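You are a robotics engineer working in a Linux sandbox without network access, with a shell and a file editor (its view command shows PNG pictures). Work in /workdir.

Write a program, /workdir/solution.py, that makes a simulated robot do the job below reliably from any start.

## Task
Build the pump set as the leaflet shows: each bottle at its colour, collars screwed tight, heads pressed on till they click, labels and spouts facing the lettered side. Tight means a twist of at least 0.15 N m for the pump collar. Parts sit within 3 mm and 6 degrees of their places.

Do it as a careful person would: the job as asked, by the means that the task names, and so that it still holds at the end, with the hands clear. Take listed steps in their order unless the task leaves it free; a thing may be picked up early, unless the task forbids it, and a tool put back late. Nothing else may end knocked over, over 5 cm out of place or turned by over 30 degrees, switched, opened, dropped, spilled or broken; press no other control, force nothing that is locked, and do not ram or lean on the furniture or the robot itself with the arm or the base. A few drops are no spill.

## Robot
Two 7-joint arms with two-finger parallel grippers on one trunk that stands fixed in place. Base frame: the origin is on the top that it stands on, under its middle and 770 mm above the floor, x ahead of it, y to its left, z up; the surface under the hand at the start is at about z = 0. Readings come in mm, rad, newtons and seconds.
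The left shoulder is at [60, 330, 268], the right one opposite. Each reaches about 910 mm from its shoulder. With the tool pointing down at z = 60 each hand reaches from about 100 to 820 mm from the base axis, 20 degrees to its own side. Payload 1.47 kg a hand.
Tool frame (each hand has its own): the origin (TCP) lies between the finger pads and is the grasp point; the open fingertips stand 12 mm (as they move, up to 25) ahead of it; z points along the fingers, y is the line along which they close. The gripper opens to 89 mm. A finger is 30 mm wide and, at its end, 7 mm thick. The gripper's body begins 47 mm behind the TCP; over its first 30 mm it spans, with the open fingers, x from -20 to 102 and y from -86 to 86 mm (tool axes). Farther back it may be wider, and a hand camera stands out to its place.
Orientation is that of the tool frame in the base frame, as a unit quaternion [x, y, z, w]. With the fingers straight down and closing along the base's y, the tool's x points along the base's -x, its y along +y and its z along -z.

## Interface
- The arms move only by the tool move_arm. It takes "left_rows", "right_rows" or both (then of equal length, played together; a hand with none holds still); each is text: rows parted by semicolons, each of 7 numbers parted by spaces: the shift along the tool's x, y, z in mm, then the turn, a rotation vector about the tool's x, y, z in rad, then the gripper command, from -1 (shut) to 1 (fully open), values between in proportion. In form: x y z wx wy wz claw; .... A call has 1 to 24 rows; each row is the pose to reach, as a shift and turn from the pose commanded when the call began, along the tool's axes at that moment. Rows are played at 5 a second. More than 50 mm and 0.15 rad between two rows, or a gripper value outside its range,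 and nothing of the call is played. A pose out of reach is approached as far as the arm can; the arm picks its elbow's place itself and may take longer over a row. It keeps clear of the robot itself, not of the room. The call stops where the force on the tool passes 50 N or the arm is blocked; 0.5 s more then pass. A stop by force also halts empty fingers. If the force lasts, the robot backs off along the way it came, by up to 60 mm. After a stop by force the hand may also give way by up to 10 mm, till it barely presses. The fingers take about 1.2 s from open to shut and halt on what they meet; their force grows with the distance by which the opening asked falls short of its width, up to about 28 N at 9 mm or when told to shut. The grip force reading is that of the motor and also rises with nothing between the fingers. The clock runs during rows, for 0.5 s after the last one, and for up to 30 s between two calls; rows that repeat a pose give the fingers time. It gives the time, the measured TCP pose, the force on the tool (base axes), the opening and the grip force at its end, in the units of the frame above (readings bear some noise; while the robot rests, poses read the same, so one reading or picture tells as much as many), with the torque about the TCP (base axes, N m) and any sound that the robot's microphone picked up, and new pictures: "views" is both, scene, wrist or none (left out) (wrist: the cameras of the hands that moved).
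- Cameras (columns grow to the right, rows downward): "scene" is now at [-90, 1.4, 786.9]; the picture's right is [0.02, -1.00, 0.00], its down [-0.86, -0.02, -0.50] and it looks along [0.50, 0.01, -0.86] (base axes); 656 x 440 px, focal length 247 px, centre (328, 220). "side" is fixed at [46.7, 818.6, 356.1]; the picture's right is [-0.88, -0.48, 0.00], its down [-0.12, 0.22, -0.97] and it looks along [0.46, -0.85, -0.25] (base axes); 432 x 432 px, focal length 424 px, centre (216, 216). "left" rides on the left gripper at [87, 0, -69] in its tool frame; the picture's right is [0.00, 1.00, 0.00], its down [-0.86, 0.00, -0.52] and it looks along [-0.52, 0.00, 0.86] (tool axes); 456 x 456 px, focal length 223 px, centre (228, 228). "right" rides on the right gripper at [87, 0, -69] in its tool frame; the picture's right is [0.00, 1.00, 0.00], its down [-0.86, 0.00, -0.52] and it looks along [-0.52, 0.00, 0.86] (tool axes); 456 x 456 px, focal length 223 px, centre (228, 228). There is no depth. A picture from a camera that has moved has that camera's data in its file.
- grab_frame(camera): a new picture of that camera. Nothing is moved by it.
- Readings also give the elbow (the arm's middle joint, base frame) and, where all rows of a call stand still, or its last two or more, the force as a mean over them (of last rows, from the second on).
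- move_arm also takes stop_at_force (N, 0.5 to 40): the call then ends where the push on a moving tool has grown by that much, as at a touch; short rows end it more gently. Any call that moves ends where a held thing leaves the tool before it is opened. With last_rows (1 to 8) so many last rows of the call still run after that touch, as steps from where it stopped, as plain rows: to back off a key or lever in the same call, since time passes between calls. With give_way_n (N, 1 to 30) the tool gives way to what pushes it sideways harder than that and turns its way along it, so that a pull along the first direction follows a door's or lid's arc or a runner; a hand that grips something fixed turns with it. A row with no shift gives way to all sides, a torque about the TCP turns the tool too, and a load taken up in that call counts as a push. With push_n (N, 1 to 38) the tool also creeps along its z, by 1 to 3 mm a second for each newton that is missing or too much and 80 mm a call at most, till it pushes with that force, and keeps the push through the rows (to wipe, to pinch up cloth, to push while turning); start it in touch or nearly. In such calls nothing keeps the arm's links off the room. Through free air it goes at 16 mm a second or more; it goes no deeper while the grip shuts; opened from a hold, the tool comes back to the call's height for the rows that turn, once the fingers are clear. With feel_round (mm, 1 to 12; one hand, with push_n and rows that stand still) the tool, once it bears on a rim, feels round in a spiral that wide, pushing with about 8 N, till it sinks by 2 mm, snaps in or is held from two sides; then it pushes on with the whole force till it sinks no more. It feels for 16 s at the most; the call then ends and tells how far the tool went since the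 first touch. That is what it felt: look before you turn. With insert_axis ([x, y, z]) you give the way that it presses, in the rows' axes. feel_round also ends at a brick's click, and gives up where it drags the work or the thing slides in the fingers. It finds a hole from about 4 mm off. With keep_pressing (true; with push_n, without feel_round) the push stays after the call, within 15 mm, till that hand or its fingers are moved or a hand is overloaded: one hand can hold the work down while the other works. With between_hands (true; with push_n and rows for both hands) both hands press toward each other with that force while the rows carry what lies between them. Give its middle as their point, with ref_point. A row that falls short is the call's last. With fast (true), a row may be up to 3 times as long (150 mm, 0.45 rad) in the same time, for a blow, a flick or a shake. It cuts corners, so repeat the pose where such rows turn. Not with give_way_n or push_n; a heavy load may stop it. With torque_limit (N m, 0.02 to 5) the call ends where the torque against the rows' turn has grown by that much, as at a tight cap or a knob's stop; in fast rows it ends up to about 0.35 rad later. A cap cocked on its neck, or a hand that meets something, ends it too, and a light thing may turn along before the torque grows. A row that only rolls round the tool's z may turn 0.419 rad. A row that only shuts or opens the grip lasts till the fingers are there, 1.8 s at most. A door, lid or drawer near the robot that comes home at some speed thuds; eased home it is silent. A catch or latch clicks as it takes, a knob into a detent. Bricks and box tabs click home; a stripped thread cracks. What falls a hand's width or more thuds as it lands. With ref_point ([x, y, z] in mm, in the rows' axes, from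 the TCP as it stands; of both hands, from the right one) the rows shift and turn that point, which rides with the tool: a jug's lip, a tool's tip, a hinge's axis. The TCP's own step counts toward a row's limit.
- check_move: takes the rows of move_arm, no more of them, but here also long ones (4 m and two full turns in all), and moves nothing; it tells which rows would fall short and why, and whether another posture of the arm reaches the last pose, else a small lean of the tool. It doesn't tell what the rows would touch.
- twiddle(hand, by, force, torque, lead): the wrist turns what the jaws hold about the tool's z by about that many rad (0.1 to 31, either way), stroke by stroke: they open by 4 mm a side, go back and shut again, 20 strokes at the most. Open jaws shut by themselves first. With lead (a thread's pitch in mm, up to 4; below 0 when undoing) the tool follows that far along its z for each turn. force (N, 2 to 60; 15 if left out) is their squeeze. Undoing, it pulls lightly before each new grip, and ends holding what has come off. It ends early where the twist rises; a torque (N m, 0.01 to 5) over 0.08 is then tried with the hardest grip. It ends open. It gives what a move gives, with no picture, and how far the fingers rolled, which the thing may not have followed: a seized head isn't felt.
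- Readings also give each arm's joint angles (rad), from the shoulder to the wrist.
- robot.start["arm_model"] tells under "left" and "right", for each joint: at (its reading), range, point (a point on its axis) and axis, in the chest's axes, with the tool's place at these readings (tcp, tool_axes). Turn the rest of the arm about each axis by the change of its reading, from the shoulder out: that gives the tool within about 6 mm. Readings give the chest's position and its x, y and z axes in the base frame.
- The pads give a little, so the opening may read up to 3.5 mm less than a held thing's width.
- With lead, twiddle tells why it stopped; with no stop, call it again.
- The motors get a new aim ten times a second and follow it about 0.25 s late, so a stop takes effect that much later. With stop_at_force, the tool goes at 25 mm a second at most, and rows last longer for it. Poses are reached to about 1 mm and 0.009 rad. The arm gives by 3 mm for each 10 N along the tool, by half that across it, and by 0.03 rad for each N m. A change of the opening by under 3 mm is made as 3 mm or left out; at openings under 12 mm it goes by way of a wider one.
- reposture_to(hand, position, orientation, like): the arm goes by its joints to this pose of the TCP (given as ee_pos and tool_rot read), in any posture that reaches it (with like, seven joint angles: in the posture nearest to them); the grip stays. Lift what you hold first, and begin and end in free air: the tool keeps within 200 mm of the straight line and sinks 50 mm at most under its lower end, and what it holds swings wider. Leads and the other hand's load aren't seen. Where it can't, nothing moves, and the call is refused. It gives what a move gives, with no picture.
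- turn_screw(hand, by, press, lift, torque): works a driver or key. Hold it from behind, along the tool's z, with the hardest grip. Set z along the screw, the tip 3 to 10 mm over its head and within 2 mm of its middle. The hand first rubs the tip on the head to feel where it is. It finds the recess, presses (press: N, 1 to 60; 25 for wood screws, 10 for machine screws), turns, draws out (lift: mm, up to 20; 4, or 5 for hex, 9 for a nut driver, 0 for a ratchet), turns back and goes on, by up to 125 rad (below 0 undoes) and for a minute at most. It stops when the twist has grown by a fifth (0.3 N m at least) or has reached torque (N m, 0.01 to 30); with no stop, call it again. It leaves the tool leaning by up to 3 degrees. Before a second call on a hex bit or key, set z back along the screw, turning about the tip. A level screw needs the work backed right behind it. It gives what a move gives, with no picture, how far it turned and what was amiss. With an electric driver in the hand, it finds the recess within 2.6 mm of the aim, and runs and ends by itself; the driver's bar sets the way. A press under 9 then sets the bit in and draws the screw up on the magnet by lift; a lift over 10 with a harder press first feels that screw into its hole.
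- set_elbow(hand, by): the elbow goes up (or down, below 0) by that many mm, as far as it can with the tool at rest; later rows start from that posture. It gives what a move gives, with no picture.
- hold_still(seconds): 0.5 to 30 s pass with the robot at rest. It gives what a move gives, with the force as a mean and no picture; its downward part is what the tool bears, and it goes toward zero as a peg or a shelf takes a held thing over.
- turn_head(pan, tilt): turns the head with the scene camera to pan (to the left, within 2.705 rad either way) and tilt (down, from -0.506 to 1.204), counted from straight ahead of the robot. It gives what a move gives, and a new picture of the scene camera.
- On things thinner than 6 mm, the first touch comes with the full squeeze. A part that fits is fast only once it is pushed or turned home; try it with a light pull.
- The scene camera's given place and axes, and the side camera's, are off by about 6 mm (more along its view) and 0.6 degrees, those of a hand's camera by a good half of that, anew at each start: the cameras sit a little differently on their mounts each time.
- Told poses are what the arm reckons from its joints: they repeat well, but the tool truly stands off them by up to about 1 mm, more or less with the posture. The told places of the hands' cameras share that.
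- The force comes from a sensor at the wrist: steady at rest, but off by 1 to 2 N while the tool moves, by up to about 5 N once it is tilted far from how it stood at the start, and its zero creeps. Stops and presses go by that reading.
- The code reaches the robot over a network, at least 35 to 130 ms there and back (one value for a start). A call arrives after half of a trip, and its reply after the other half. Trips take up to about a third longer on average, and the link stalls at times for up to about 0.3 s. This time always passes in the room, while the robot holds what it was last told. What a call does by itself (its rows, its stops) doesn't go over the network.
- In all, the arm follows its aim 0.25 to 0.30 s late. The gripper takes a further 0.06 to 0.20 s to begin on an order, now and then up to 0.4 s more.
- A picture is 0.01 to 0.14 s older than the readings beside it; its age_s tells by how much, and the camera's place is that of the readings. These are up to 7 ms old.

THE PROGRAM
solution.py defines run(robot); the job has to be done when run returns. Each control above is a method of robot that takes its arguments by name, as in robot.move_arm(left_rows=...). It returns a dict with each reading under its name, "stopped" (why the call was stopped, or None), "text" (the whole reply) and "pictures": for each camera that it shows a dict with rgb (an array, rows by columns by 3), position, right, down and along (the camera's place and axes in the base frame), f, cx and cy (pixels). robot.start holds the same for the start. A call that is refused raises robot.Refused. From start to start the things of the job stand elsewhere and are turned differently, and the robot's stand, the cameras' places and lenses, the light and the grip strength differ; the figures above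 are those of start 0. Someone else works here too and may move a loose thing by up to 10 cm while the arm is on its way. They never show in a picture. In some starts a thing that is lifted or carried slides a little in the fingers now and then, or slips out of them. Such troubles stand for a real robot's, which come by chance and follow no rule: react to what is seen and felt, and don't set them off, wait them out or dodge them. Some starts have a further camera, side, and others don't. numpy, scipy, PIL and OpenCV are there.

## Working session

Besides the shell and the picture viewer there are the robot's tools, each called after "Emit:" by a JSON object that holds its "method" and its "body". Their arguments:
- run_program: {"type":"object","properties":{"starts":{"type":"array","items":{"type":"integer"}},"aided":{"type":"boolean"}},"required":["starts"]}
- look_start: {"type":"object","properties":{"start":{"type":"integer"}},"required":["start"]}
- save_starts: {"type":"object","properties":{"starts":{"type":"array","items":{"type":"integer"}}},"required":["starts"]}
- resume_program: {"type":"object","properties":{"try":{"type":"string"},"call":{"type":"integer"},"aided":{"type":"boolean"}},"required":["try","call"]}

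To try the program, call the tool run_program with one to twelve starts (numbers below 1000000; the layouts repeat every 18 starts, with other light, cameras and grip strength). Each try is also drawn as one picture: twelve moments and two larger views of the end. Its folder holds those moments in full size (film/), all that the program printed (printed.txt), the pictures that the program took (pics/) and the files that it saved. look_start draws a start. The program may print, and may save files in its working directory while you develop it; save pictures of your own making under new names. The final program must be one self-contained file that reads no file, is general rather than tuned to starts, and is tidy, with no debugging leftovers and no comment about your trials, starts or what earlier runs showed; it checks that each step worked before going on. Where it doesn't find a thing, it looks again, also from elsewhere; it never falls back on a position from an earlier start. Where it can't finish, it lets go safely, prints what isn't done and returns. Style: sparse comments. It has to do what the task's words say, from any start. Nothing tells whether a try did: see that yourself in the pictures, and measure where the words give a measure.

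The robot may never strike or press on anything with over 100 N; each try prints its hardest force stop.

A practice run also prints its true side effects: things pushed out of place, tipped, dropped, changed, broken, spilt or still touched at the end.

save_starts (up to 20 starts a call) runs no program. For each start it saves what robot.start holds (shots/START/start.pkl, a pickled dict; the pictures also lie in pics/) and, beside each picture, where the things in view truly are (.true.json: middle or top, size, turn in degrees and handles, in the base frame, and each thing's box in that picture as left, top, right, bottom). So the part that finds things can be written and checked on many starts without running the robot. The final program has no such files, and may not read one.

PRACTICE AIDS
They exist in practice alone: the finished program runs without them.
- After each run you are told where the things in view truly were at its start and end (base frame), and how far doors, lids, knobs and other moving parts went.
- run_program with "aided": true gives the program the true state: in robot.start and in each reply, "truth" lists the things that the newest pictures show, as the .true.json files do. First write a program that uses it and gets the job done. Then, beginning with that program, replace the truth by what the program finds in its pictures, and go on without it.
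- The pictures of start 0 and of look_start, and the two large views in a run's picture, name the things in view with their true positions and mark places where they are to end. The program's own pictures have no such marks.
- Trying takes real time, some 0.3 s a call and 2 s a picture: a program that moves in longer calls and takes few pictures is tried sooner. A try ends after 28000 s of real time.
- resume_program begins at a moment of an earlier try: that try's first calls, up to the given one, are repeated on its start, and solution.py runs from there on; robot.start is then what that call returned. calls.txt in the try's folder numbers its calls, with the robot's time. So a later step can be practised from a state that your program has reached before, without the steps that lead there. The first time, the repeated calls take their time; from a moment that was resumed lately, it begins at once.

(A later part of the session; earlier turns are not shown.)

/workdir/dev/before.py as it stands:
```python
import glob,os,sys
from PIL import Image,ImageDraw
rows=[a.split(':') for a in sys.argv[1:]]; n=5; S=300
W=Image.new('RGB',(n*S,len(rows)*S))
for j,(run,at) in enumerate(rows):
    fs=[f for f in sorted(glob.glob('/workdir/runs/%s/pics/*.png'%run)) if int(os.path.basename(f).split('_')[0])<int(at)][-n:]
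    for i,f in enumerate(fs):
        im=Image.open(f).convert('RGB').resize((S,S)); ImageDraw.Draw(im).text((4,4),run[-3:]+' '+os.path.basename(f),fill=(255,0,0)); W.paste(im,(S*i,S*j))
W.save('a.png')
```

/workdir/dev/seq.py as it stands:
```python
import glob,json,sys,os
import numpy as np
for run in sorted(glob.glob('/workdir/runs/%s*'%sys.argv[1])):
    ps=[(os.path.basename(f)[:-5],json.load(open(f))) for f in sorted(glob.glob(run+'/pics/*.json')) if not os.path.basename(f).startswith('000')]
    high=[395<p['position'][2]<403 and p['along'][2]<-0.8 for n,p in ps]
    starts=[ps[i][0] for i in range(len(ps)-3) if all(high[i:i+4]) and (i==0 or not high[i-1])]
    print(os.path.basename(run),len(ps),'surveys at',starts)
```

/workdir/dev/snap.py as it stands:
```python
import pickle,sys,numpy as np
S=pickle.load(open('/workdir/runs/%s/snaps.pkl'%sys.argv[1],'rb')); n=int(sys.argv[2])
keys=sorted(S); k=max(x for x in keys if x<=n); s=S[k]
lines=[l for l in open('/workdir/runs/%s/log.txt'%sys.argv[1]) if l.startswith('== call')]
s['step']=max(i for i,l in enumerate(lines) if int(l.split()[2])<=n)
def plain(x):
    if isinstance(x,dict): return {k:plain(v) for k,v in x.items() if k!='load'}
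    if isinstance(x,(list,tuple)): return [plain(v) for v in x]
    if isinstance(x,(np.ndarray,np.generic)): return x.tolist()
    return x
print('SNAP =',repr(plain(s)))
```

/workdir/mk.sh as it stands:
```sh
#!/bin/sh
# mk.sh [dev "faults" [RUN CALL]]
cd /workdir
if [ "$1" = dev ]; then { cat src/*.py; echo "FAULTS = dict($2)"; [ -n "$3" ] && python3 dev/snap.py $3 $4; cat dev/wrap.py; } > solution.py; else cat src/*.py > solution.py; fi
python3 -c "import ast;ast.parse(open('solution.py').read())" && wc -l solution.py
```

View /workdir/dev/a.png

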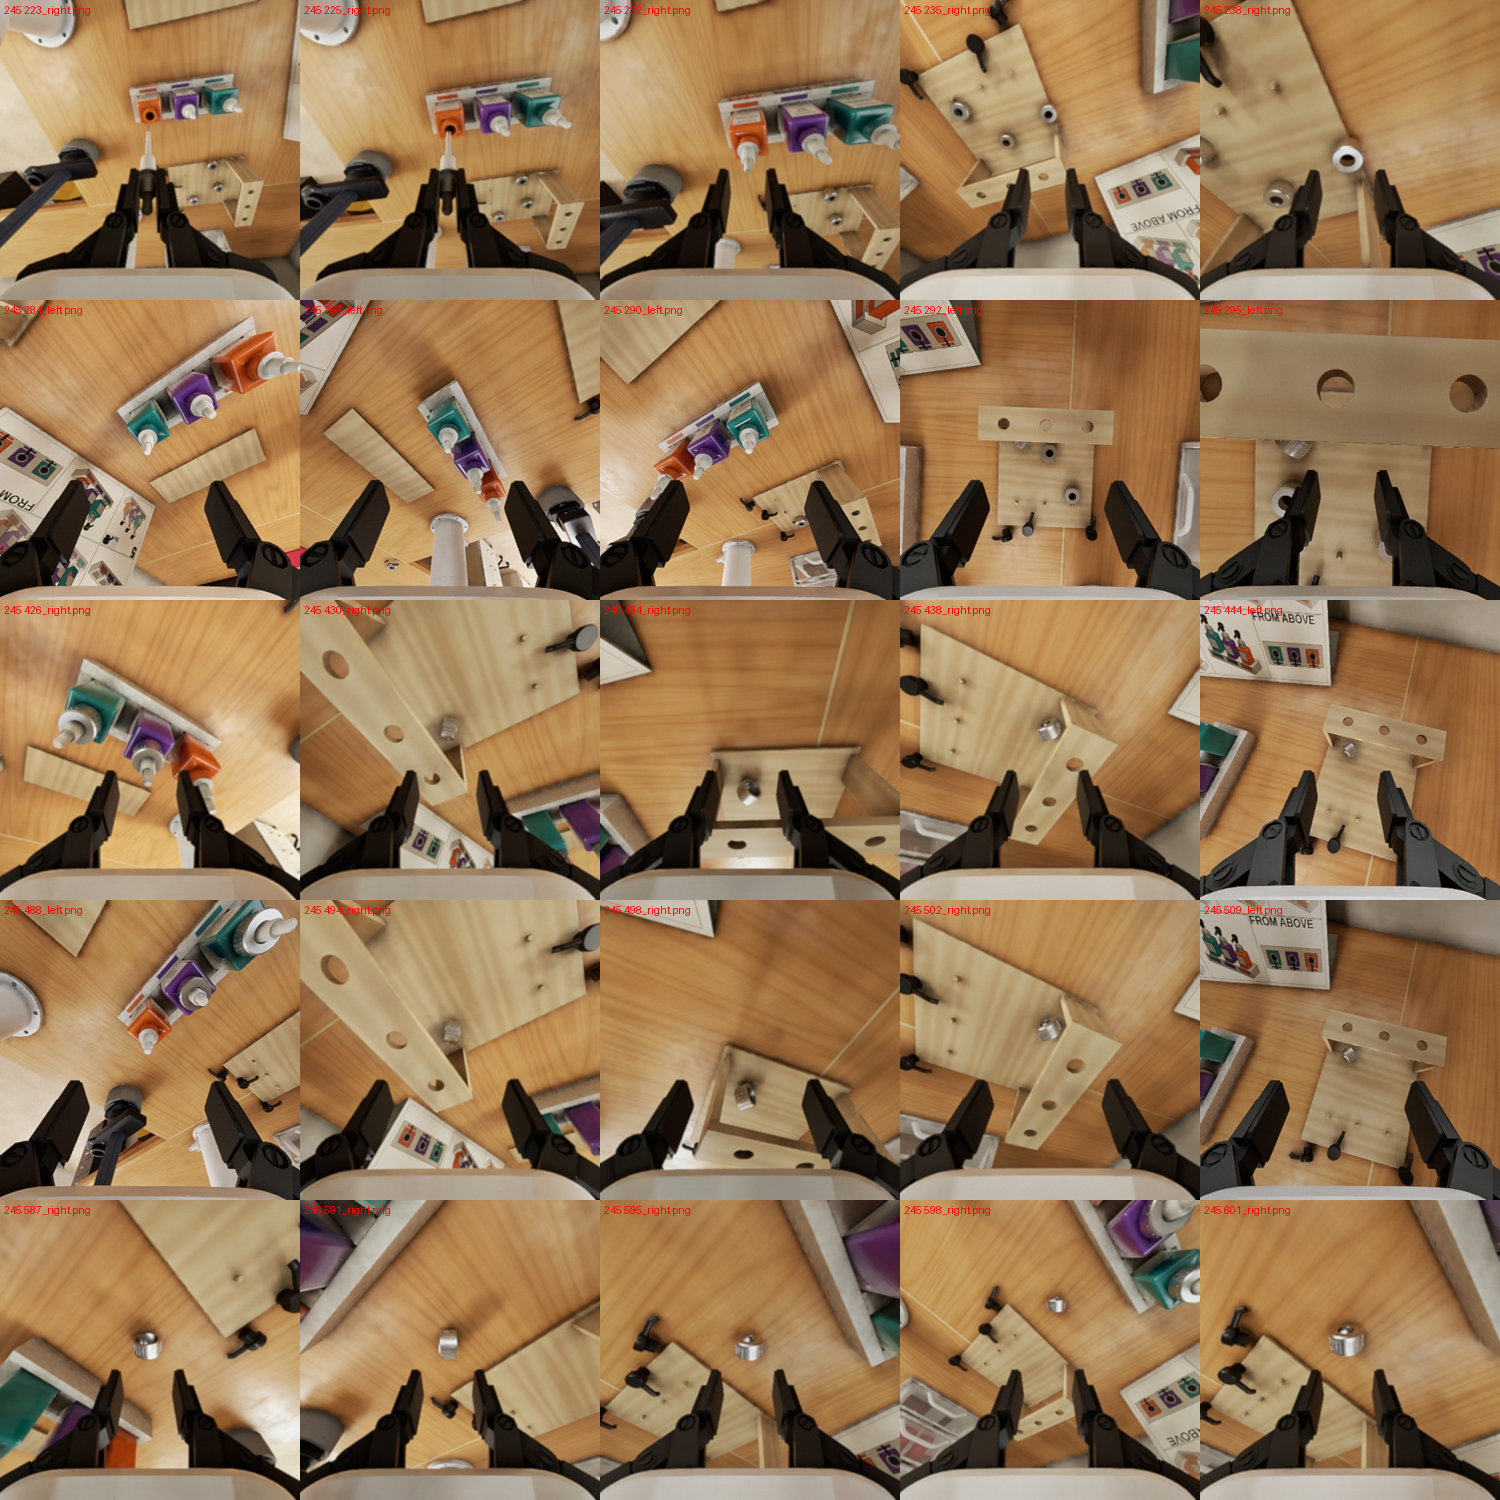

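```bash
cd /workdir; ./mk.sh; awk 'length>132{print FILENAME": "FNR": "length}' src/*.py; python3 -m pyflakes solution.py 2>/dev/null | head; cd dev; export OMP_NUM_THREADS=1 OPENBLAS_NUM_THREADS=1; timeout 300 python3 fake.py 10 | cut -c1-400; rm -rf src_v9; cp -r ../src src_v9
```

```text
1983 solution.py
10 18s 239 tL0.9>0.1 pL0.2>0.3 oL2.6>0.3 dR0.5>0.3 dR0.1>0.3 dR0.1>1.1 cR1.3>0.4 cR2.3>0.6 cR0.7>1.1 hL1.3>0.2 hL0.7>0.3 hRg5.5>1.4>0.7
```

Emit:
{"method": "run_program", "body": {"starts": [253,254,255,256,257,258,259,260,261,262,263,264]}}

```text
start 253: the program ran to its end; ended at 915 s after 562 calls; force stops 0; side effects: none; picture: runs/054_start253/film.png
truly, at the start (base frame, mm): pump caddy middle [378.0, 75.0, 20.0], turned 88.0 degrees; teal pump bottle middle [406.0, 288.0, 64.0], turned -70.0 degrees; dip tube pump middle [465.0, -132.0, 81.0], turned -91.0 degrees; purple pump bottle middle [482.0, 300.0, 64.0], turned 176.0 degrees; dip tube pump middle [463.0, -194.0, 81.0], turned -91.0 degrees; orange pump bottle middle [329.0, 300.0, 64.0], turned -148.0 degrees; dip tube pump middle [462.0, -256.0, 81.0], turned -91.0 degrees; pump collar middle [380.0, -131.0, 18.0], turned -91.0 degrees; pump head middle [334.0, -108.0, 19.0], turned -171.0 degrees; pump collar middle [378.0, -193.0, 18.0], turned -91.0 degrees; pump head middle [202.0, -188.0, 11.0], turned -18.0 degrees; pump collar middle [377.0, -255.0, 18.0], turned -91.0 degrees; pump head middle [317.0, -245.0, 19.0], turned 5.0 degrees; pump parts rack middle [373.0, -192.0, 56.0], turned -91.0 degrees; bottle board middle [375.0, 272.0, 4.0], turned -90.0 degrees; leaflet middle [700.0, 153.0, 133.0], turned -97.0 degrees
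truly, at the end (base frame, mm): pump caddy middle [378.0, 75.0, 20.0], turned 88.0 degrees; teal pump bottle middle [375.0, 0.0, 68.0], turned 88.0 degrees; dip tube pump middle [375.0, 0.0, 93.0], turned -33.0 degrees; purple pump bottle middle [378.0, 75.0, 68.0], turned 89.0 degrees; dip tube pump middle [378.0, 74.0, 93.0], turned -62.0 degrees; orange pump bottle middle [380.0, 148.0, 68.0], turned 89.0 degrees; dip tube pump middle [380.0, 149.0, 93.0], turned -62.0 degrees; pump collar middle [378.0, 75.0, 120.0], turned -81.0 degrees; pump head middle [391.0, 74.0, 161.0], turned 89.0 degrees; pump collar middle [380.0, 148.0, 120.0], turned 123.0 degrees; pump head middle [393.0, 148.0, 160.0], turned 89.0 degrees; pump collar middle [375.0, 0.0, 120.0], turned -73.0 degrees; pump head middle [389.0, 0.0, 160.0], turned 88.0 degrees; sand satin eyeshadow palette lid middle [265.0, -634.0, 205.0], turned to -0.0 degrees (shut 0.0, open 115.0); sand satin eyeshadow palette middle [265.0, -634.0, 197.0], turned -90.0 degrees; hair roller middle [250.0, -554.0, 133.0], turned 180.0 degrees
truly, parts that move: sand satin eyeshadow palette lid turns from 0 (shut) to 115 (open) degrees: -0 at the start, -0 to -0 on the way, -0 at the end
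The pump set is built.

start 254: the program ran to its end; ended at 867 s after 540 calls; force stops 0; side effects: none; picture: runs/054_start254/film.png
truly, at the start (base frame, mm): pump caddy middle [275.0, 108.0, 20.0], turned -131.0 degrees; teal pump bottle middle [305.0, 380.0, 64.0], turned -90.0 degrees; dip tube pump middle [405.0, -138.0, 81.0], turned -90.0 degrees; purple pump bottle middle [433.0, 383.0, 64.0], turned -89.0 degrees; dip tube pump middle [405.0, -200.0, 81.0], turned -90.0 degrees; orange pump bottle middle [183.0, 388.0, 64.0], turned -94.0 degrees; dip tube pump middle [405.0, -262.0, 81.0], turned -90.0 degrees; pump collar middle [290.0, -88.0, 16.0], turned 45.0 degrees; pump head middle [134.0, -119.0, 11.0], turned -19.0 degrees; pump collar middle [296.0, -244.0, 18.0], turned -123.0 degrees; pump head middle [231.0, -200.0, 19.0], turned -90.0 degrees; pump collar middle [287.0, -313.0, 16.0], turned -144.0 degrees; pump head middle [197.0, -259.0, 19.0], turned 150.0 degrees; leaflet middle [590.0, 69.0, 133.0], turned -80.0 degrees; pump parts rack middle [315.0, -200.0, 56.0], turned -90.0 degrees; bottle board middle [305.0, 380.0, 4.0], turned -90.0 degrees
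truly, at the end (base frame, mm): pump caddy middle [275.0, 108.0, 20.0], turned -131.0 degrees; teal pump bottle middle [325.0, 164.0, 68.0], turned -131.0 degrees; dip tube pump middle [325.0, 164.0, 93.0], turned -41.0 degrees; purple pump bottle middle [276.0, 107.0, 68.0], turned -130.0 degrees; dip tube pump middle [275.0, 107.0, 93.0], turned -10.0 degrees; orange pump bottle middle [228.0, 52.0, 68.0], turned -130.0 degrees; dip tube pump middle [227.0, 53.0, 93.0], turned -69.0 degrees; pump collar middle [276.0, 107.0, 120.0], turned 88.0 degrees; pump head middle [217.0, 61.0, 160.0], turned -130.0 degrees; pump collar middle [325.0, 164.0, 120.0], turned -148.0 degrees; pump head middle [265.0, 116.0, 161.0], turned -131.0 degrees; pump collar middle [228.0, 52.0, 120.0], turned -75.0 degrees; pump head middle [314.0, 173.0, 160.0], turned -131.0 degrees; sand satin eyeshadow palette lid middle [215.0, -634.0, 205.0], turned to -0.0 degrees (shut 0.0, open 115.0); sand satin eyeshadow palette middle [215.0, -634.0, 197.0], turned -90.0 degrees; striped box lid middle [255.0, -715.0, 377.0], turned -115.0 degrees
truly, parts that move: sand satin eyeshadow palette lid turns from 0 (shut) to 115 (open) degrees: -0 at the start, -0 to -0 on the way, -0 at the end
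The pump set is built.

start 255: the program ran to its end; ended at 821 s after 488 calls; force stops 0; side effects: none; picture: runs/054_start255/film.png
truly, at the start (base frame, mm): pump caddy middle [276.0, 51.0, 20.0], turned 38.0 degrees; teal pump bottle middle [315.0, 329.0, 64.0], turned 24.0 degrees; dip tube pump middle [411.0, -177.0, 81.0], turned -85.0 degrees; purple pump bottle middle [440.0, 299.0, 64.0], turned -111.0 degrees; dip tube pump middle [417.0, -239.0, 81.0], turned -85.0 degrees; orange pump bottle middle [197.0, 219.0, 61.0], turned 131.0 degrees; dip tube pump middle [423.0, -301.0, 81.0], turned -85.0 degrees; pump collar middle [360.0, -172.0, 18.0], turned 122.0 degrees; pump head middle [189.0, -164.0, 19.0], turned -129.0 degrees; pump collar middle [337.0, -266.0, 18.0], turned -19.0 degrees; pump head middle [282.0, -235.0, 19.0], turned 1.0 degrees; pump collar middle [329.0, -362.0, 15.0], turned 145.0 degrees; pump head middle [229.0, -333.0, 19.0], turned -127.0 degrees; pump parts rack middle [328.0, -248.0, 56.0], turned -85.0 degrees; leaflet middle [633.0, 132.0, 133.0], turned -76.0 degrees; bottle board middle [322.0, 291.0, 4.0], turned -88.0 degrees
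truly, at the end (base frame, mm): pump caddy middle [276.0, 51.0, 20.0], turned 38.0 degrees; teal pump bottle middle [218.0, 6.0, 68.0], turned 39.0 degrees; dip tube pump middle [218.0, 6.0, 93.0], turned -17.0 degrees; purple pump bottle middle [276.0, 50.0, 68.0], turned 38.0 degrees; dip tube pump middle [276.0, 50.0, 93.0], turned -22.0 degrees; orange pump bottle middle [335.0, 97.0, 68.0], turned 38.0 degrees; dip tube pump middle [335.0, 97.0, 93.0], turned -18.0 degrees; pump collar middle [276.0, 50.0, 120.0], turned -124.0 degrees; pump head middle [343.0, 86.0, 160.0], turned 37.0 degrees; pump collar middle [218.0, 6.0, 120.0], turned -85.0 degrees; pump head middle [285.0, 39.0, 160.0], turned 38.0 degrees; pump collar middle [335.0, 97.0, 120.0], turned 167.0 degrees; pump head middle [226.0, -4.0, 161.0], turned 38.0 degrees; sand satin eyeshadow palette lid middle [215.0, -684.0, 205.0], turned to -0.0 degrees (shut 0.0, open 115.0); hair roller middle [200.0, -604.0, 133.0], turned 180.0 degrees; sand satin eyeshadow palette middle [215.0, -684.0, 197.0], turned -90.0 degrees
truly, parts that move: sand satin eyeshadow palette lid turns from 0 (shut) to 115 (open) degrees: -0 at the start, -0 to -0 on the way, -0 at the end
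The pump set is built.

start 256: the program ran to its end; ended at 895 s after 542 calls; force stops 0; side effects: none; picture: runs/054_start256/film.png
truly, at the start (base frame, mm): pump caddy middle [352.0, 43.0, 20.0], turned 120.0 degrees; teal pump bottle middle [349.0, 281.0, 64.0], turned 2.0 degrees; dip tube pump middle [468.0, -162.0, 81.0], turned -89.0 degrees; purple pump bottle middle [448.0, 267.0, 64.0], turned -90.0 degrees; dip tube pump middle [470.0, -224.0, 81.0], turned -89.0 degrees; orange pump bottle middle [261.0, 327.0, 64.0], turned -81.0 degrees; dip tube pump middle [471.0, -286.0, 81.0], turned -89.0 degrees; pump collar middle [394.0, -160.0, 18.0], turned -134.0 degrees; pump head middle [277.0, -164.0, 19.0], turned -89.0 degrees; pump collar middle [367.0, -237.0, 18.0], turned -62.0 degrees; pump head middle [240.0, -258.0, 8.0], turned -45.0 degrees; pump collar middle [386.0, -288.0, 18.0], turned -89.0 degrees; pump head middle [284.0, -302.0, 19.0], turned -18.0 degrees; pump parts rack middle [380.0, -226.0, 56.0], turned -89.0 degrees; leaflet middle [637.0, -43.0, 133.0], turned -92.0 degrees; bottle board middle [325.0, 301.0, 4.0], turned -90.0 degrees
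truly, at the end (base frame, mm): pump caddy middle [352.0, 43.0, 20.0], turned 120.0 degrees; teal pump bottle middle [390.0, -21.0, 68.0], turned 120.0 degrees; dip tube pump middle [390.0, -21.0, 93.0], turned -89.0 degrees; purple pump bottle middle [351.0, 43.0, 68.0], turned 121.0 degrees; dip tube pump middle [351.0, 43.0, 93.0], turned -30.0 degrees; orange pump bottle middle [313.0, 107.0, 68.0], turned 121.0 degrees; dip tube pump middle [314.0, 107.0, 93.0], turned -90.0 degrees; pump collar middle [313.0, 107.0, 120.0], turned -87.0 degrees; pump head middle [401.0, -14.0, 160.0], turned 121.0 degrees; pump collar middle [351.0, 43.0, 120.0], turned 15.0 degrees; pump head middle [326.0, 114.0, 160.0], turned 121.0 degrees; pump collar middle [390.0, -21.0, 120.0], turned -42.0 degrees; pump head middle [363.0, 50.0, 160.0], turned 121.0 degrees; hair roller middle [250.0, -604.0, 133.0], turned 180.0 degrees; hair roller middle [300.0, -604.0, 133.0], turned 180.0 degrees; hair roller middle [350.0, -604.0, 133.0], turned 180.0 degrees
truly, parts that move: white drawer unit top drawer slides from 0 (shut) to 250 (open) mm: -0 at the start, -0 to -0 on the way, -0 at the end
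The pump set is built.

start 257: the program ran to its end; ended at 729 s after 456 calls; force stops 0; side effects: none; picture: runs/054_start257/film.png
truly, at the start (base frame, mm): pump caddy middle [333.0, 39.0, 20.0], turned -1.0 degrees; teal pump bottle middle [344.0, 256.0, 64.0], turned -65.0 degrees; dip tube pump middle [475.0, -160.0, 81.0], turned -90.0 degrees; purple pump bottle middle [464.0, 233.0, 64.0], turned -97.0 degrees; dip tube pump middle [475.0, -222.0, 81.0], turned -90.0 degrees; orange pump bottle middle [252.0, 221.0, 64.0], turned -96.0 degrees; dip tube pump middle [476.0, -284.0, 81.0], turned -90.0 degrees; pump collar middle [390.0, -161.0, 18.0], turned -90.0 degrees; pump head middle [292.0, -142.0, 19.0], turned 150.0 degrees; pump collar middle [425.0, -218.0, 18.0], turned 58.0 degrees; pump head middle [272.0, -212.0, 19.0], turned 46.0 degrees; pump collar middle [330.0, -338.0, 15.0], turned 102.0 degrees; pump head middle [302.0, -286.0, 19.0], turned -90.0 degrees; pump parts rack middle [385.0, -223.0, 56.0], turned -90.0 degrees; hair roller middle [350.0, -604.0, 133.0], turned 180.0 degrees; hair roller middle [300.0, -604.0, 133.0], turned 180.0 degrees
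truly, at the end (base frame, mm): pump caddy middle [333.0, 39.0, 20.0], turned -1.0 degrees; teal pump bottle middle [260.0, 40.0, 68.0], turned 0.0 degrees; dip tube pump middle [261.0, 41.0, 93.0], turned -31.0 degrees; purple pump bottle middle [334.0, 39.0, 68.0], turned 0.0 degrees; dip tube pump middle [333.0, 40.0, 93.0], turned -29.0 degrees; orange pump bottle middle [408.0, 37.0, 68.0], turned -1.0 degrees; dip tube pump middle [408.0, 37.0, 93.0], turned -31.0 degrees; pump collar middle [260.0, 40.0, 120.0], turned -161.0 degrees; pump head middle [333.0, 26.0, 160.0], turned -1.0 degrees; pump collar middle [334.0, 39.0, 120.0], turned -38.0 degrees; pump head middle [408.0, 23.0, 160.0], turned -1.0 degrees; pump collar middle [408.0, 37.0, 120.0], turned 118.0 degrees; pump head middle [260.0, 27.0, 161.0], turned -1.0 degrees; sand satin eyeshadow palette lid middle [265.0, -684.0, 205.0], turned to -0.0 degrees (shut 0.0, open 115.0); hair roller middle [250.0, -604.0, 133.0], turned 180.0 degrees; sand satin eyeshadow palette middle [265.0, -684.0, 197.0], turned -90.0 degrees
truly, parts that move: sand satin eyeshadow palette lid turns from 0 (shut) to 115 (open) degrees: -0 at the start, -0 to -0 on the way, -0 at the end
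The pump set is built.

start 258: the program ran to its end; ended at 1183 s after 727 calls; force stops 0; side effects: none; picture: runs/054_start258/film.png
truly, at the start (base frame, mm): pump caddy middle [341.0, 7.0, 20.0], turned -65.0 degrees; teal pump bottle middle [297.0, 280.0, 64.0], turned -53.0 degrees; dip tube pump middle [403.0, -247.0, 81.0], turned -89.0 degrees; purple pump bottle middle [388.0, 272.0, 64.0], turned 70.0 degrees; dip tube pump middle [404.0, -309.0, 81.0], turned -89.0 degrees; orange pump bottle middle [118.0, 215.0, 24.0], turned 0.0 degrees; dip tube pump middle [405.0, -371.0, 81.0], turned -89.0 degrees; pump collar middle [332.0, -197.0, 16.0], turned 21.0 degrees; pump head middle [210.0, -217.0, 19.0], turned 14.0 degrees; pump collar middle [290.0, -300.0, 18.0], turned 110.0 degrees; pump head middle [225.0, -319.0, 19.0], turned 45.0 degrees; pump collar middle [305.0, -406.0, 18.0], turned -22.0 degrees; pump head middle [226.0, -396.0, 19.0], turned 31.0 degrees; pump parts rack middle [314.0, -311.0, 56.0], turned -89.0 degrees; leaflet middle [586.0, 110.0, 133.0], turned -87.0 degrees; hair roller middle [300.0, -654.0, 133.0], turned 180.0 degrees
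truly, at the end (base frame, mm): pump caddy middle [341.0, 7.0, 20.0], turned -65.0 degrees; teal pump bottle middle [310.0, 75.0, 68.0], turned -64.0 degrees; dip tube pump middle [311.0, 75.0, 93.0], turned -63.0 degrees; purple pump bottle middle [342.0, 7.0, 68.0], turned -65.0 degrees; dip tube pump middle [343.0, 7.0, 93.0], turned -5.0 degrees; orange pump bottle middle [372.0, -59.0, 68.0], turned -66.0 degrees; dip tube pump middle [372.0, -60.0, 93.0], turned -66.0 degrees; pump collar middle [372.0, -59.0, 120.0], turned -73.0 degrees; pump head middle [360.0, -66.0, 160.0], turned -66.0 degrees; pump collar middle [310.0, 75.0, 120.0], turned -82.0 degrees; pump head middle [330.0, 1.0, 161.0], turned -65.0 degrees; pump collar middle [342.0, 7.0, 120.0], turned 91.0 degrees; pump head middle [298.0, 69.0, 161.0], turned -65.0 degrees; hair roller middle [200.0, -654.0, 133.0], turned 180.0 degrees; hair roller middle [250.0, -654.0, 133.0], turned 180.0 degrees; sand satin eyeshadow palette lid middle [215.0, -734.0, 205.0], turned to -0.0 degrees (shut 0.0, open 115.0)
truly, parts that move: sand satin eyeshadow palette lid turns from 0 (shut) to 115 (open) degrees: -0 at the start, -0 to -0 on the way, -0 at the end
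The pump set is built.

start 259: the program ran to its end; ended at 836 s after 518 calls; force stops 0; side effects: none; picture: runs/054_start259/film.png
truly, at the start (base frame, mm): pump caddy middle [341.0, 119.0, 20.0], turned -12.0 degrees; teal pump bottle middle [314.0, 377.0, 64.0], turned 25.0 degrees; dip tube pump middle [391.0, -137.0, 81.0], turned -86.0 degrees; purple pump bottle middle [516.0, 415.0, 24.0], turned 29.0 degrees; dip tube pump middle [396.0, -199.0, 81.0], turned -86.0 degrees; orange pump bottle middle [188.0, 361.0, 64.0], turned 71.0 degrees; dip tube pump middle [400.0, -260.0, 81.0], turned -86.0 degrees; pump collar middle [335.0, -109.0, 18.0], turned -118.0 degrees; pump head middle [201.0, -47.0, 11.0], turned -79.0 degrees; pump collar middle [285.0, -223.0, 18.0], turned 38.0 degrees; pump head middle [206.0, -205.0, 19.0], turned 66.0 degrees; pump collar middle [289.0, -310.0, 18.0], turned 112.0 degrees; pump head middle [212.0, -322.0, 19.0], turned -6.0 degrees; pump parts rack middle [306.0, -205.0, 56.0], turned -86.0 degrees; leaflet middle [637.0, 153.0, 133.0], turned -81.0 degrees; bottle board middle [320.0, 341.0, 4.0], turned -83.0 degrees
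truly, at the end (base frame, mm): pump caddy middle [341.0, 119.0, 20.0], turned -13.0 degrees; teal pump bottle middle [269.0, 135.0, 68.0], turned -12.0 degrees; dip tube pump middle [269.0, 135.0, 93.0], turned -132.0 degrees; purple pump bottle middle [342.0, 118.0, 68.0], turned -12.0 degrees; dip tube pump middle [342.0, 119.0, 93.0], turned -12.0 degrees; orange pump bottle middle [414.0, 103.0, 68.0], turned -11.0 degrees; dip tube pump middle [414.0, 103.0, 93.0], turned -42.0 degrees; pump collar middle [414.0, 103.0, 120.0], turned -54.0 degrees; pump head middle [411.0, 89.0, 160.0], turned -12.0 degrees; pump collar middle [342.0, 118.0, 120.0], turned 8.0 degrees; pump head middle [266.0, 122.0, 161.0], turned -12.0 degrees; pump collar middle [269.0, 135.0, 120.0], turned -68.0 degrees; pump head middle [339.0, 106.0, 161.0], turned -12.0 degrees; sand satin eyeshadow palette lid middle [215.0, -634.0, 205.0], turned to -0.0 degrees (shut 0.0, open 115.0); striped box lid middle [255.0, -715.0, 377.0], turned -115.0 degrees; hair roller middle [200.0, -554.0, 133.0], turned 180.0 degrees
truly, parts that move: sand satin eyeshadow palette lid turns from 0 (shut) to 115 (open) degrees: -0 at the start, -0 to -0 on the way, -0 at the end
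The pump set is built.

start 260: the program ran to its end; ended at 1222 s after 733 calls; force stops 0; side effects: none; picture: runs/054_start260/film.png
truly, at the start (base frame, mm): pump caddy middle [351.0, 2.0, 20.0], turned -179.0 degrees; teal pump bottle middle [367.0, 290.0, 64.0], turned -82.0 degrees; dip tube pump middle [465.0, -160.0, 81.0], turned -101.0 degrees; purple pump bottle middle [516.0, 370.0, 62.0], turned 49.0 degrees; dip tube pump middle [453.0, -221.0, 81.0], turned -101.0 degrees; orange pump bottle middle [239.0, 334.0, 64.0], turned -120.0 degrees; dip tube pump middle [440.0, -281.0, 81.0], turned -101.0 degrees; pump collar middle [412.0, -116.0, 18.0], turned 164.0 degrees; pump head middle [260.0, -113.0, 19.0], turned -110.0 degrees; pump collar middle [369.0, -204.0, 18.0], turned -101.0 degrees; pump head middle [283.0, -186.0, 19.0], turned -101.0 degrees; pump collar middle [387.0, -268.0, 18.0], turned 12.0 degrees; pump head middle [223.0, -238.0, 19.0], turned -59.0 degrees; pump parts rack middle [365.0, -203.0, 56.0], turned -101.0 degrees; hair roller middle [350.0, -554.0, 133.0], turned 180.0 degrees; hair roller middle [300.0, -554.0, 133.0], turned 180.0 degrees
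truly, at the end (base frame, mm): pump caddy middle [351.0, 2.0, 20.0], turned -179.0 degrees; teal pump bottle middle [426.0, 3.0, 68.0], turned -179.0 degrees; dip tube pump middle [426.0, 4.0, 93.0], turned -59.0 degrees; purple pump bottle middle [352.0, 3.0, 68.0], turned -179.0 degrees; dip tube pump middle [352.0, 3.0, 93.0], turned -59.0 degrees; orange pump bottle middle [278.0, 0.0, 68.0], turned -178.0 degrees; dip tube pump middle [278.0, 1.0, 93.0], turned -28.0 degrees; pump collar middle [426.0, 3.0, 120.0], turned 128.0 degrees; pump head middle [426.0, 17.0, 160.0], turned -179.0 degrees; pump collar middle [278.0, 0.0, 120.0], turned -50.0 degrees; pump head middle [278.0, 15.0, 160.0], turned -179.0 degrees; pump collar middle [352.0, 3.0, 120.0], turned 87.0 degrees; pump head middle [352.0, 17.0, 160.0], turned -179.0 degrees; sand satin eyeshadow palette lid middle [265.0, -634.0, 205.0], turned to -0.0 degrees (shut 0.0, open 115.0); sand satin eyeshadow palette middle [265.0, -634.0, 197.0], turned -90.0 degrees; hair roller middle [250.0, -554.0, 133.0], turned 180.0 degrees
truly, parts that move: sand satin eyeshadow palette lid turns from 0 (shut) to 115 (open) degrees: -0 at the start, -0 to -0 on the way, -0 at the end
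The pump set is built.

start 261: the program ran to its end; ended at 861 s after 533 calls; force stops 0; side effects: none; picture: runs/054_start261/film.png
truly, at the start (base frame, mm): pump caddy middle [329.0, -22.0, 20.0], turned -140.0 degrees; teal pump bottle middle [362.0, 249.0, 64.0], turned 41.0 degrees; dip tube pump middle [457.0, -241.0, 81.0], turned -89.0 degrees; purple pump bottle middle [490.0, 273.0, 64.0], turned -122.0 degrees; dip tube pump middle [457.0, -303.0, 81.0], turned -89.0 degrees; orange pump bottle middle [173.0, 156.0, 24.0], turned 20.0 degrees; dip tube pump middle [458.0, -365.0, 81.0], turned -89.0 degrees; pump collar middle [381.0, -229.0, 18.0], turned 88.0 degrees; pump head middle [283.0, -243.0, 19.0], turned -89.0 degrees; pump collar middle [385.0, -342.0, 18.0], turned 84.0 degrees; pump head middle [270.0, -148.0, 11.0], turned -137.0 degrees; pump collar middle [405.0, -396.0, 18.0], turned -171.0 degrees; pump head middle [263.0, -452.0, 9.0], turned -5.0 degrees; pump parts rack middle [367.0, -304.0, 56.0], turned -89.0 degrees; leaflet middle [684.0, 18.0, 133.0], turned -101.0 degrees; hair roller middle [350.0, -654.0, 133.0], turned 180.0 degrees
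truly, at the end (base frame, mm): pump caddy middle [330.0, -22.0, 20.0], turned -140.0 degrees; teal pump bottle middle [386.0, 26.0, 68.0], turned -138.0 degrees; dip tube pump middle [386.0, 27.0, 93.0], turned -19.0 degrees; purple pump bottle middle [330.0, -22.0, 68.0], turned -140.0 degrees; dip tube pump middle [330.0, -22.0, 93.0], turned -19.0 degrees; orange pump bottle middle [273.0, -69.0, 68.0], turned -139.0 degrees; dip tube pump middle [274.0, -69.0, 93.0], turned -79.0 degrees; pump collar middle [386.0, 26.0, 120.0], turned 30.0 degrees; pump head middle [377.0, 38.0, 161.0], turned -139.0 degrees; pump collar middle [330.0, -22.0, 120.0], turned 58.0 degrees; pump head middle [265.0, -58.0, 161.0], turned -139.0 degrees; pump collar middle [273.0, -69.0, 120.0], turned -81.0 degrees; pump head middle [321.0, -12.0, 161.0], turned -140.0 degrees; hair roller middle [250.0, -654.0, 133.0], turned 180.0 degrees; hair roller middle [300.0, -654.0, 133.0], turned 180.0 degrees; sand satin eyeshadow palette lid middle [265.0, -734.0, 205.0], turned to -0.0 degrees (shut 0.0, open 115.0)
truly, parts that move: sand satin eyeshadow palette lid turns from 0 (shut) to 115 (open) degrees: -0 at the start, -0 to -0 on the way, -0 at the end
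The pump set is built.

start 262: the program ran to its end; ended at 796 s after 496 calls; force stops 0; side effects: none; picture: runs/054_start262/film.png
truly, at the start (base frame, mm): pump caddy middle [339.0, 101.0, 20.0], turned 67.0 degrees; teal pump bottle middle [333.0, 368.0, 64.0], turned 86.0 degrees; dip tube pump middle [455.0, -138.0, 81.0], turned -90.0 degrees; purple pump bottle middle [475.0, 324.0, 64.0], turned -57.0 degrees; dip tube pump middle [455.0, -200.0, 81.0], turned -90.0 degrees; orange pump bottle middle [229.0, 385.0, 64.0], turned -14.0 degrees; dip tube pump middle [455.0, -262.0, 81.0], turned -90.0 degrees; pump collar middle [363.0, -86.0, 15.0], turned 45.0 degrees; pump head middle [255.0, -103.0, 19.0], turned 179.0 degrees; pump collar middle [390.0, -182.0, 18.0], turned -2.0 degrees; pump head middle [253.0, -189.0, 19.0], turned 117.0 degrees; pump collar middle [399.0, -269.0, 18.0], turned -11.0 degrees; pump head middle [196.0, -335.0, 11.0], turned 39.0 degrees; pump parts rack middle [365.0, -200.0, 56.0], turned -90.0 degrees; hair roller middle [350.0, -554.0, 133.0], turned 180.0 degrees; leaflet middle [659.0, 160.0, 133.0], turned -94.0 degrees
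truly, at the end (base frame, mm): pump caddy middle [339.0, 101.0, 20.0], turned 67.0 degrees; teal pump bottle middle [311.0, 33.0, 68.0], turned 67.0 degrees; dip tube pump middle [310.0, 33.0, 93.0], turned -145.0 degrees; purple pump bottle middle [339.0, 101.0, 68.0], turned 67.0 degrees; dip tube pump middle [338.0, 101.0, 93.0], turned -24.0 degrees; orange pump bottle middle [369.0, 169.0, 68.0], turned 67.0 degrees; dip tube pump middle [369.0, 169.0, 93.0], turned -54.0 degrees; pump collar middle [339.0, 101.0, 120.0], turned 98.0 degrees; pump head middle [323.0, 28.0, 161.0], turned 67.0 degrees; pump collar middle [311.0, 33.0, 120.0], turned -25.0 degrees; pump head middle [351.0, 96.0, 160.0], turned 66.0 degrees; pump collar middle [369.0, 169.0, 120.0], turned -51.0 degrees; pump head middle [381.0, 164.0, 160.0], turned 66.0 degrees; sand satin eyeshadow palette lid middle [265.0, -634.0, 205.0], turned to -0.0 degrees (shut 0.0, open 115.0); sand satin eyeshadow palette middle [265.0, -634.0, 197.0], turned -90.0 degrees; hair roller middle [250.0, -554.0, 133.0], turned 180.0 degrees
truly, parts that move: sand satin eyeshadow palette lid turns from 0 (shut) to 115 (open) degrees: -0 at the start, -0 to -0 on the way, -0 at the end
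The pump set is built.

start 263: the program ran to its end; ended at 1102 s after 675 calls; force stops 0; side effects: none; picture: runs/054_start263/film.png
truly, at the start (base frame, mm): pump caddy middle [312.0, 114.0, 20.0], turned 178.0 degrees; teal pump bottle middle [385.0, 341.0, 64.0], turned 167.0 degrees; dip tube pump middle [475.0, -146.0, 81.0], turned -90.0 degrees; purple pump bottle middle [487.0, 293.0, 64.0], turned 35.0 degrees; dip tube pump middle [475.0, -208.0, 81.0], turned -90.0 degrees; orange pump bottle middle [273.0, 276.0, 64.0], turned -27.0 degrees; dip tube pump middle [476.0, -270.0, 81.0], turned -90.0 degrees; pump collar middle [403.0, -110.0, 18.0], turned -122.0 degrees; pump head middle [236.0, -115.0, 8.0], turned -124.0 degrees; pump collar middle [429.0, -215.0, 18.0], turned 119.0 degrees; pump head middle [275.0, -180.0, 19.0], turned 76.0 degrees; pump collar middle [340.0, -267.0, 18.0], turned 3.0 degrees; pump head middle [273.0, -314.0, 19.0], turned 81.0 degrees; pump parts rack middle [385.0, -208.0, 56.0], turned -90.0 degrees; hair roller middle [350.0, -554.0, 133.0], turned 180.0 degrees; hair roller middle [300.0, -554.0, 133.0], turned 180.0 degrees
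truly, at the end (base frame, mm): pump caddy middle [312.0, 114.0, 20.0], turned 178.0 degrees; teal pump bottle middle [386.0, 111.0, 68.0], turned 178.0 degrees; dip tube pump middle [387.0, 110.0, 93.0], turned -32.0 degrees; purple pump bottle middle [313.0, 113.0, 68.0], turned 178.0 degrees; dip tube pump middle [313.0, 113.0, 93.0], turned -37.0 degrees; orange pump bottle middle [239.0, 117.0, 68.0], turned 179.0 degrees; dip tube pump middle [239.0, 116.0, 93.0], turned 29.0 degrees; pump collar middle [386.0, 111.0, 120.0], turned -156.0 degrees; pump head middle [313.0, 127.0, 160.0], turned 178.0 degrees; pump collar middle [313.0, 113.0, 120.0], turned -167.0 degrees; pump head middle [387.0, 124.0, 161.0], turned 178.0 degrees; pump collar middle [239.0, 117.0, 120.0], turned -116.0 degrees; pump head middle [239.0, 130.0, 160.0], turned 178.0 degrees; sand satin eyeshadow palette lid middle [265.0, -634.0, 205.0], turned to -0.0 degrees (shut 0.0, open 115.0); sand satin eyeshadow palette middle [265.0, -634.0, 197.0], turned -90.0 degrees; hair roller middle [250.0, -554.0, 133.0], turned 180.0 degrees
truly, parts that move: sand satin eyeshadow palette lid turns from 0 (shut) to 115 (open) degrees: -0 at the start, -0 to -0 on the way, -0 at the end; white drawer unit top drawer slides from 0 (shut) to 250 (open) mm: -0 at the start, -0 to -0 on the way, -0 at the end
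The pump set is built.

start 264: the program ran to its end; ended at 933 s after 575 calls; force stops 0; side effects: none; picture: runs/054_start264/film.png
truly, at the start (base frame, mm): pump caddy middle [342.0, 122.0, 20.0], turned -74.0 degrees; teal pump bottle middle [322.0, 362.0, 64.0], turned 58.0 degrees; dip tube pump middle [440.0, -147.0, 81.0], turned -93.0 degrees; purple pump bottle middle [414.0, 369.0, 64.0], turned -70.0 degrees; dip tube pump middle [436.0, -209.0, 81.0], turned -93.0 degrees; orange pump bottle middle [221.0, 298.0, 64.0], turned -107.0 degrees; dip tube pump middle [433.0, -271.0, 81.0], turned -93.0 degrees; pump collar middle [367.0, -111.0, 18.0], turned 126.0 degrees; pump head middle [308.0, -99.0, 19.0], turned -166.0 degrees; pump collar middle [335.0, -196.0, 18.0], turned -160.0 degrees; pump head middle [247.0, -238.0, 19.0], turned 48.0 degrees; pump collar middle [349.0, -266.0, 18.0], turned -93.0 degrees; pump head middle [255.0, -337.0, 8.0], turned 7.0 degrees; pump parts rack middle [347.0, -204.0, 56.0], turned -93.0 degrees; bottle board middle [343.0, 335.0, 4.0], turned -84.0 degrees; leaflet middle [693.0, 101.0, 133.0], turned -93.0 degrees
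truly, at the end (base frame, mm): pump caddy middle [342.0, 122.0, 20.0], turned -74.0 degrees; teal pump bottle middle [322.0, 194.0, 68.0], turned -75.0 degrees; dip tube pump middle [321.0, 193.0, 93.0], turned -135.0 degrees; purple pump bottle middle [341.0, 122.0, 68.0], turned -74.0 degrees; dip tube pump middle [342.0, 122.0, 93.0], turned -104.0 degrees; orange pump bottle middle [363.0, 52.0, 68.0], turned -74.0 degrees; dip tube pump middle [363.0, 51.0, 93.0], turned -14.0 degrees; pump collar middle [322.0, 194.0, 120.0], turned 153.0 degrees; pump head middle [329.0, 118.0, 160.0], turned -75.0 degrees; pump collar middle [341.0, 122.0, 120.0], turned 163.0 degrees; pump head middle [308.0, 190.0, 161.0], turned -75.0 degrees; pump collar middle [363.0, 52.0, 120.0], turned -65.0 degrees; pump head middle [350.0, 47.0, 160.0], turned -74.0 degrees; sand satin eyeshadow palette lid middle [265.0, -634.0, 205.0], turned to -0.0 degrees (shut 0.0, open 115.0); sand satin eyeshadow palette middle [265.0, -634.0, 197.0], turned -90.0 degrees; hair roller middle [250.0, -554.0, 133.0], turned -180.0 degrees
truly, parts that move: sand satin eyeshadow palette lid turns from 0 (shut) to 115 (open) degrees: -0 at the start, -0 to -0 on the way, -0 at the end
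The pump set is built.
```

```bash
cd /workdir/dev; python3 seq.py 054; cmp ../solution.py ../runs/054_start264/solution.py && echo same
```

```text
054_start253 109 surveys at ['006_left', '342_left']
054_start254 99 surveys at ['007_left']
054_start255 94 surveys at ['006_left']
054_start256 99 surveys at ['006_left']
054_start257 90 surveys at ['006_left']
054_start258 147 surveys at ['006_left', '163_left', '247_left', '333_left']
054_start259 95 surveys at ['009_left']
054_start260 150 surveys at ['007_left', '272_left', '327_left', '512_left']
054_start261 99 surveys at ['006_left']
054_start262 97 surveys at ['007_left']
054_start263 131 surveys at ['007_left', '255_left', '466_left']
054_start264 112 surveys at ['006_left', '514_left']
same
```

View /workdir/runs/054_start260/film.png

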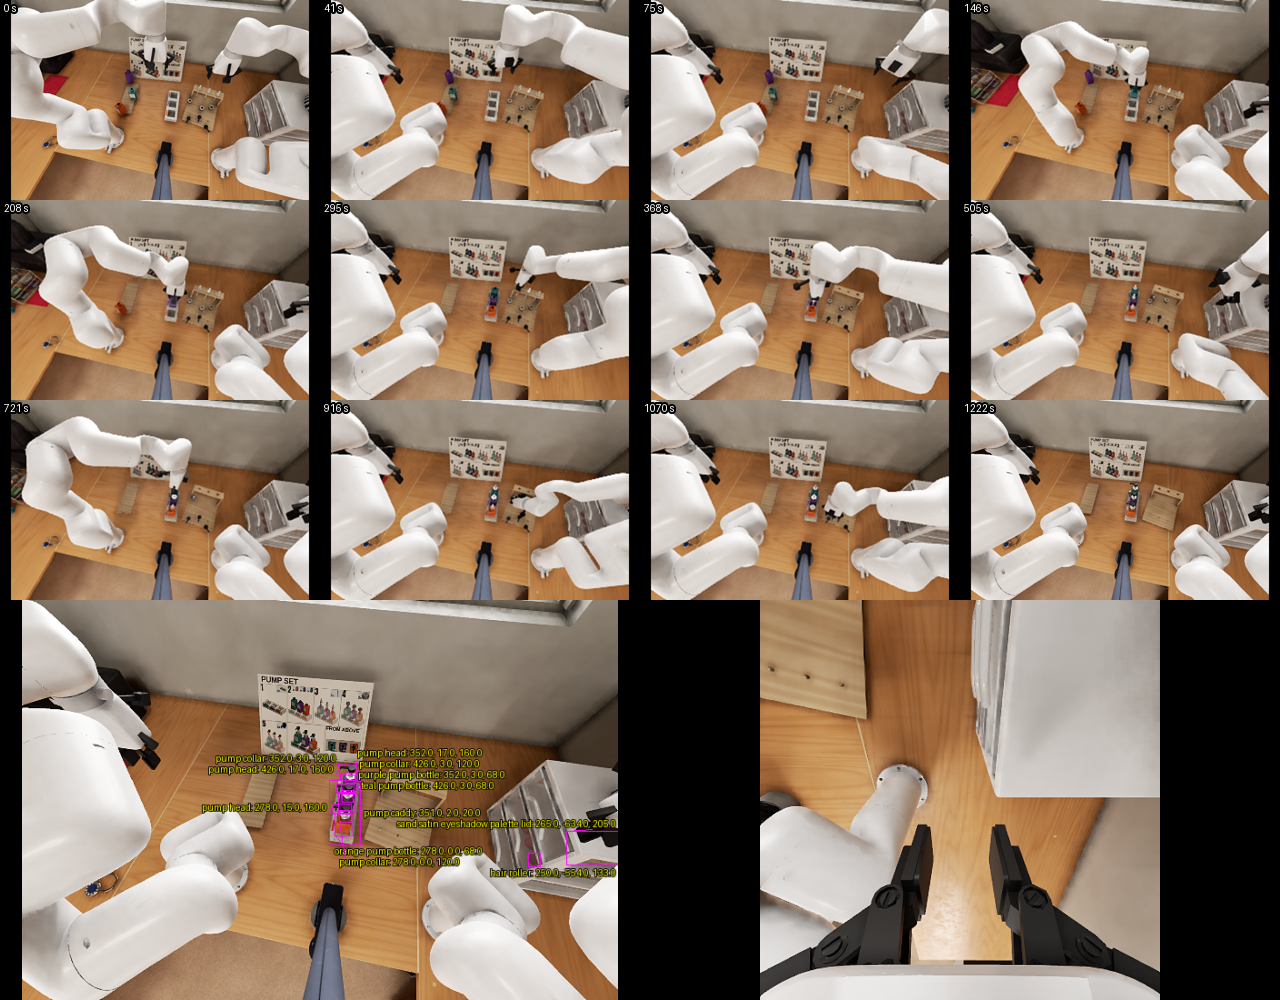

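```bash
cd /workdir/dev; python3 before.py 054_start253:342 054_start258:163 054_start258:247 054_start258:333 054_start264:514; cp a.png b.png; python3 before.py 054_start260:272 054_start260:327 054_start260:512 054_start263:255 054_start263:466
```

```text
(no output)
```

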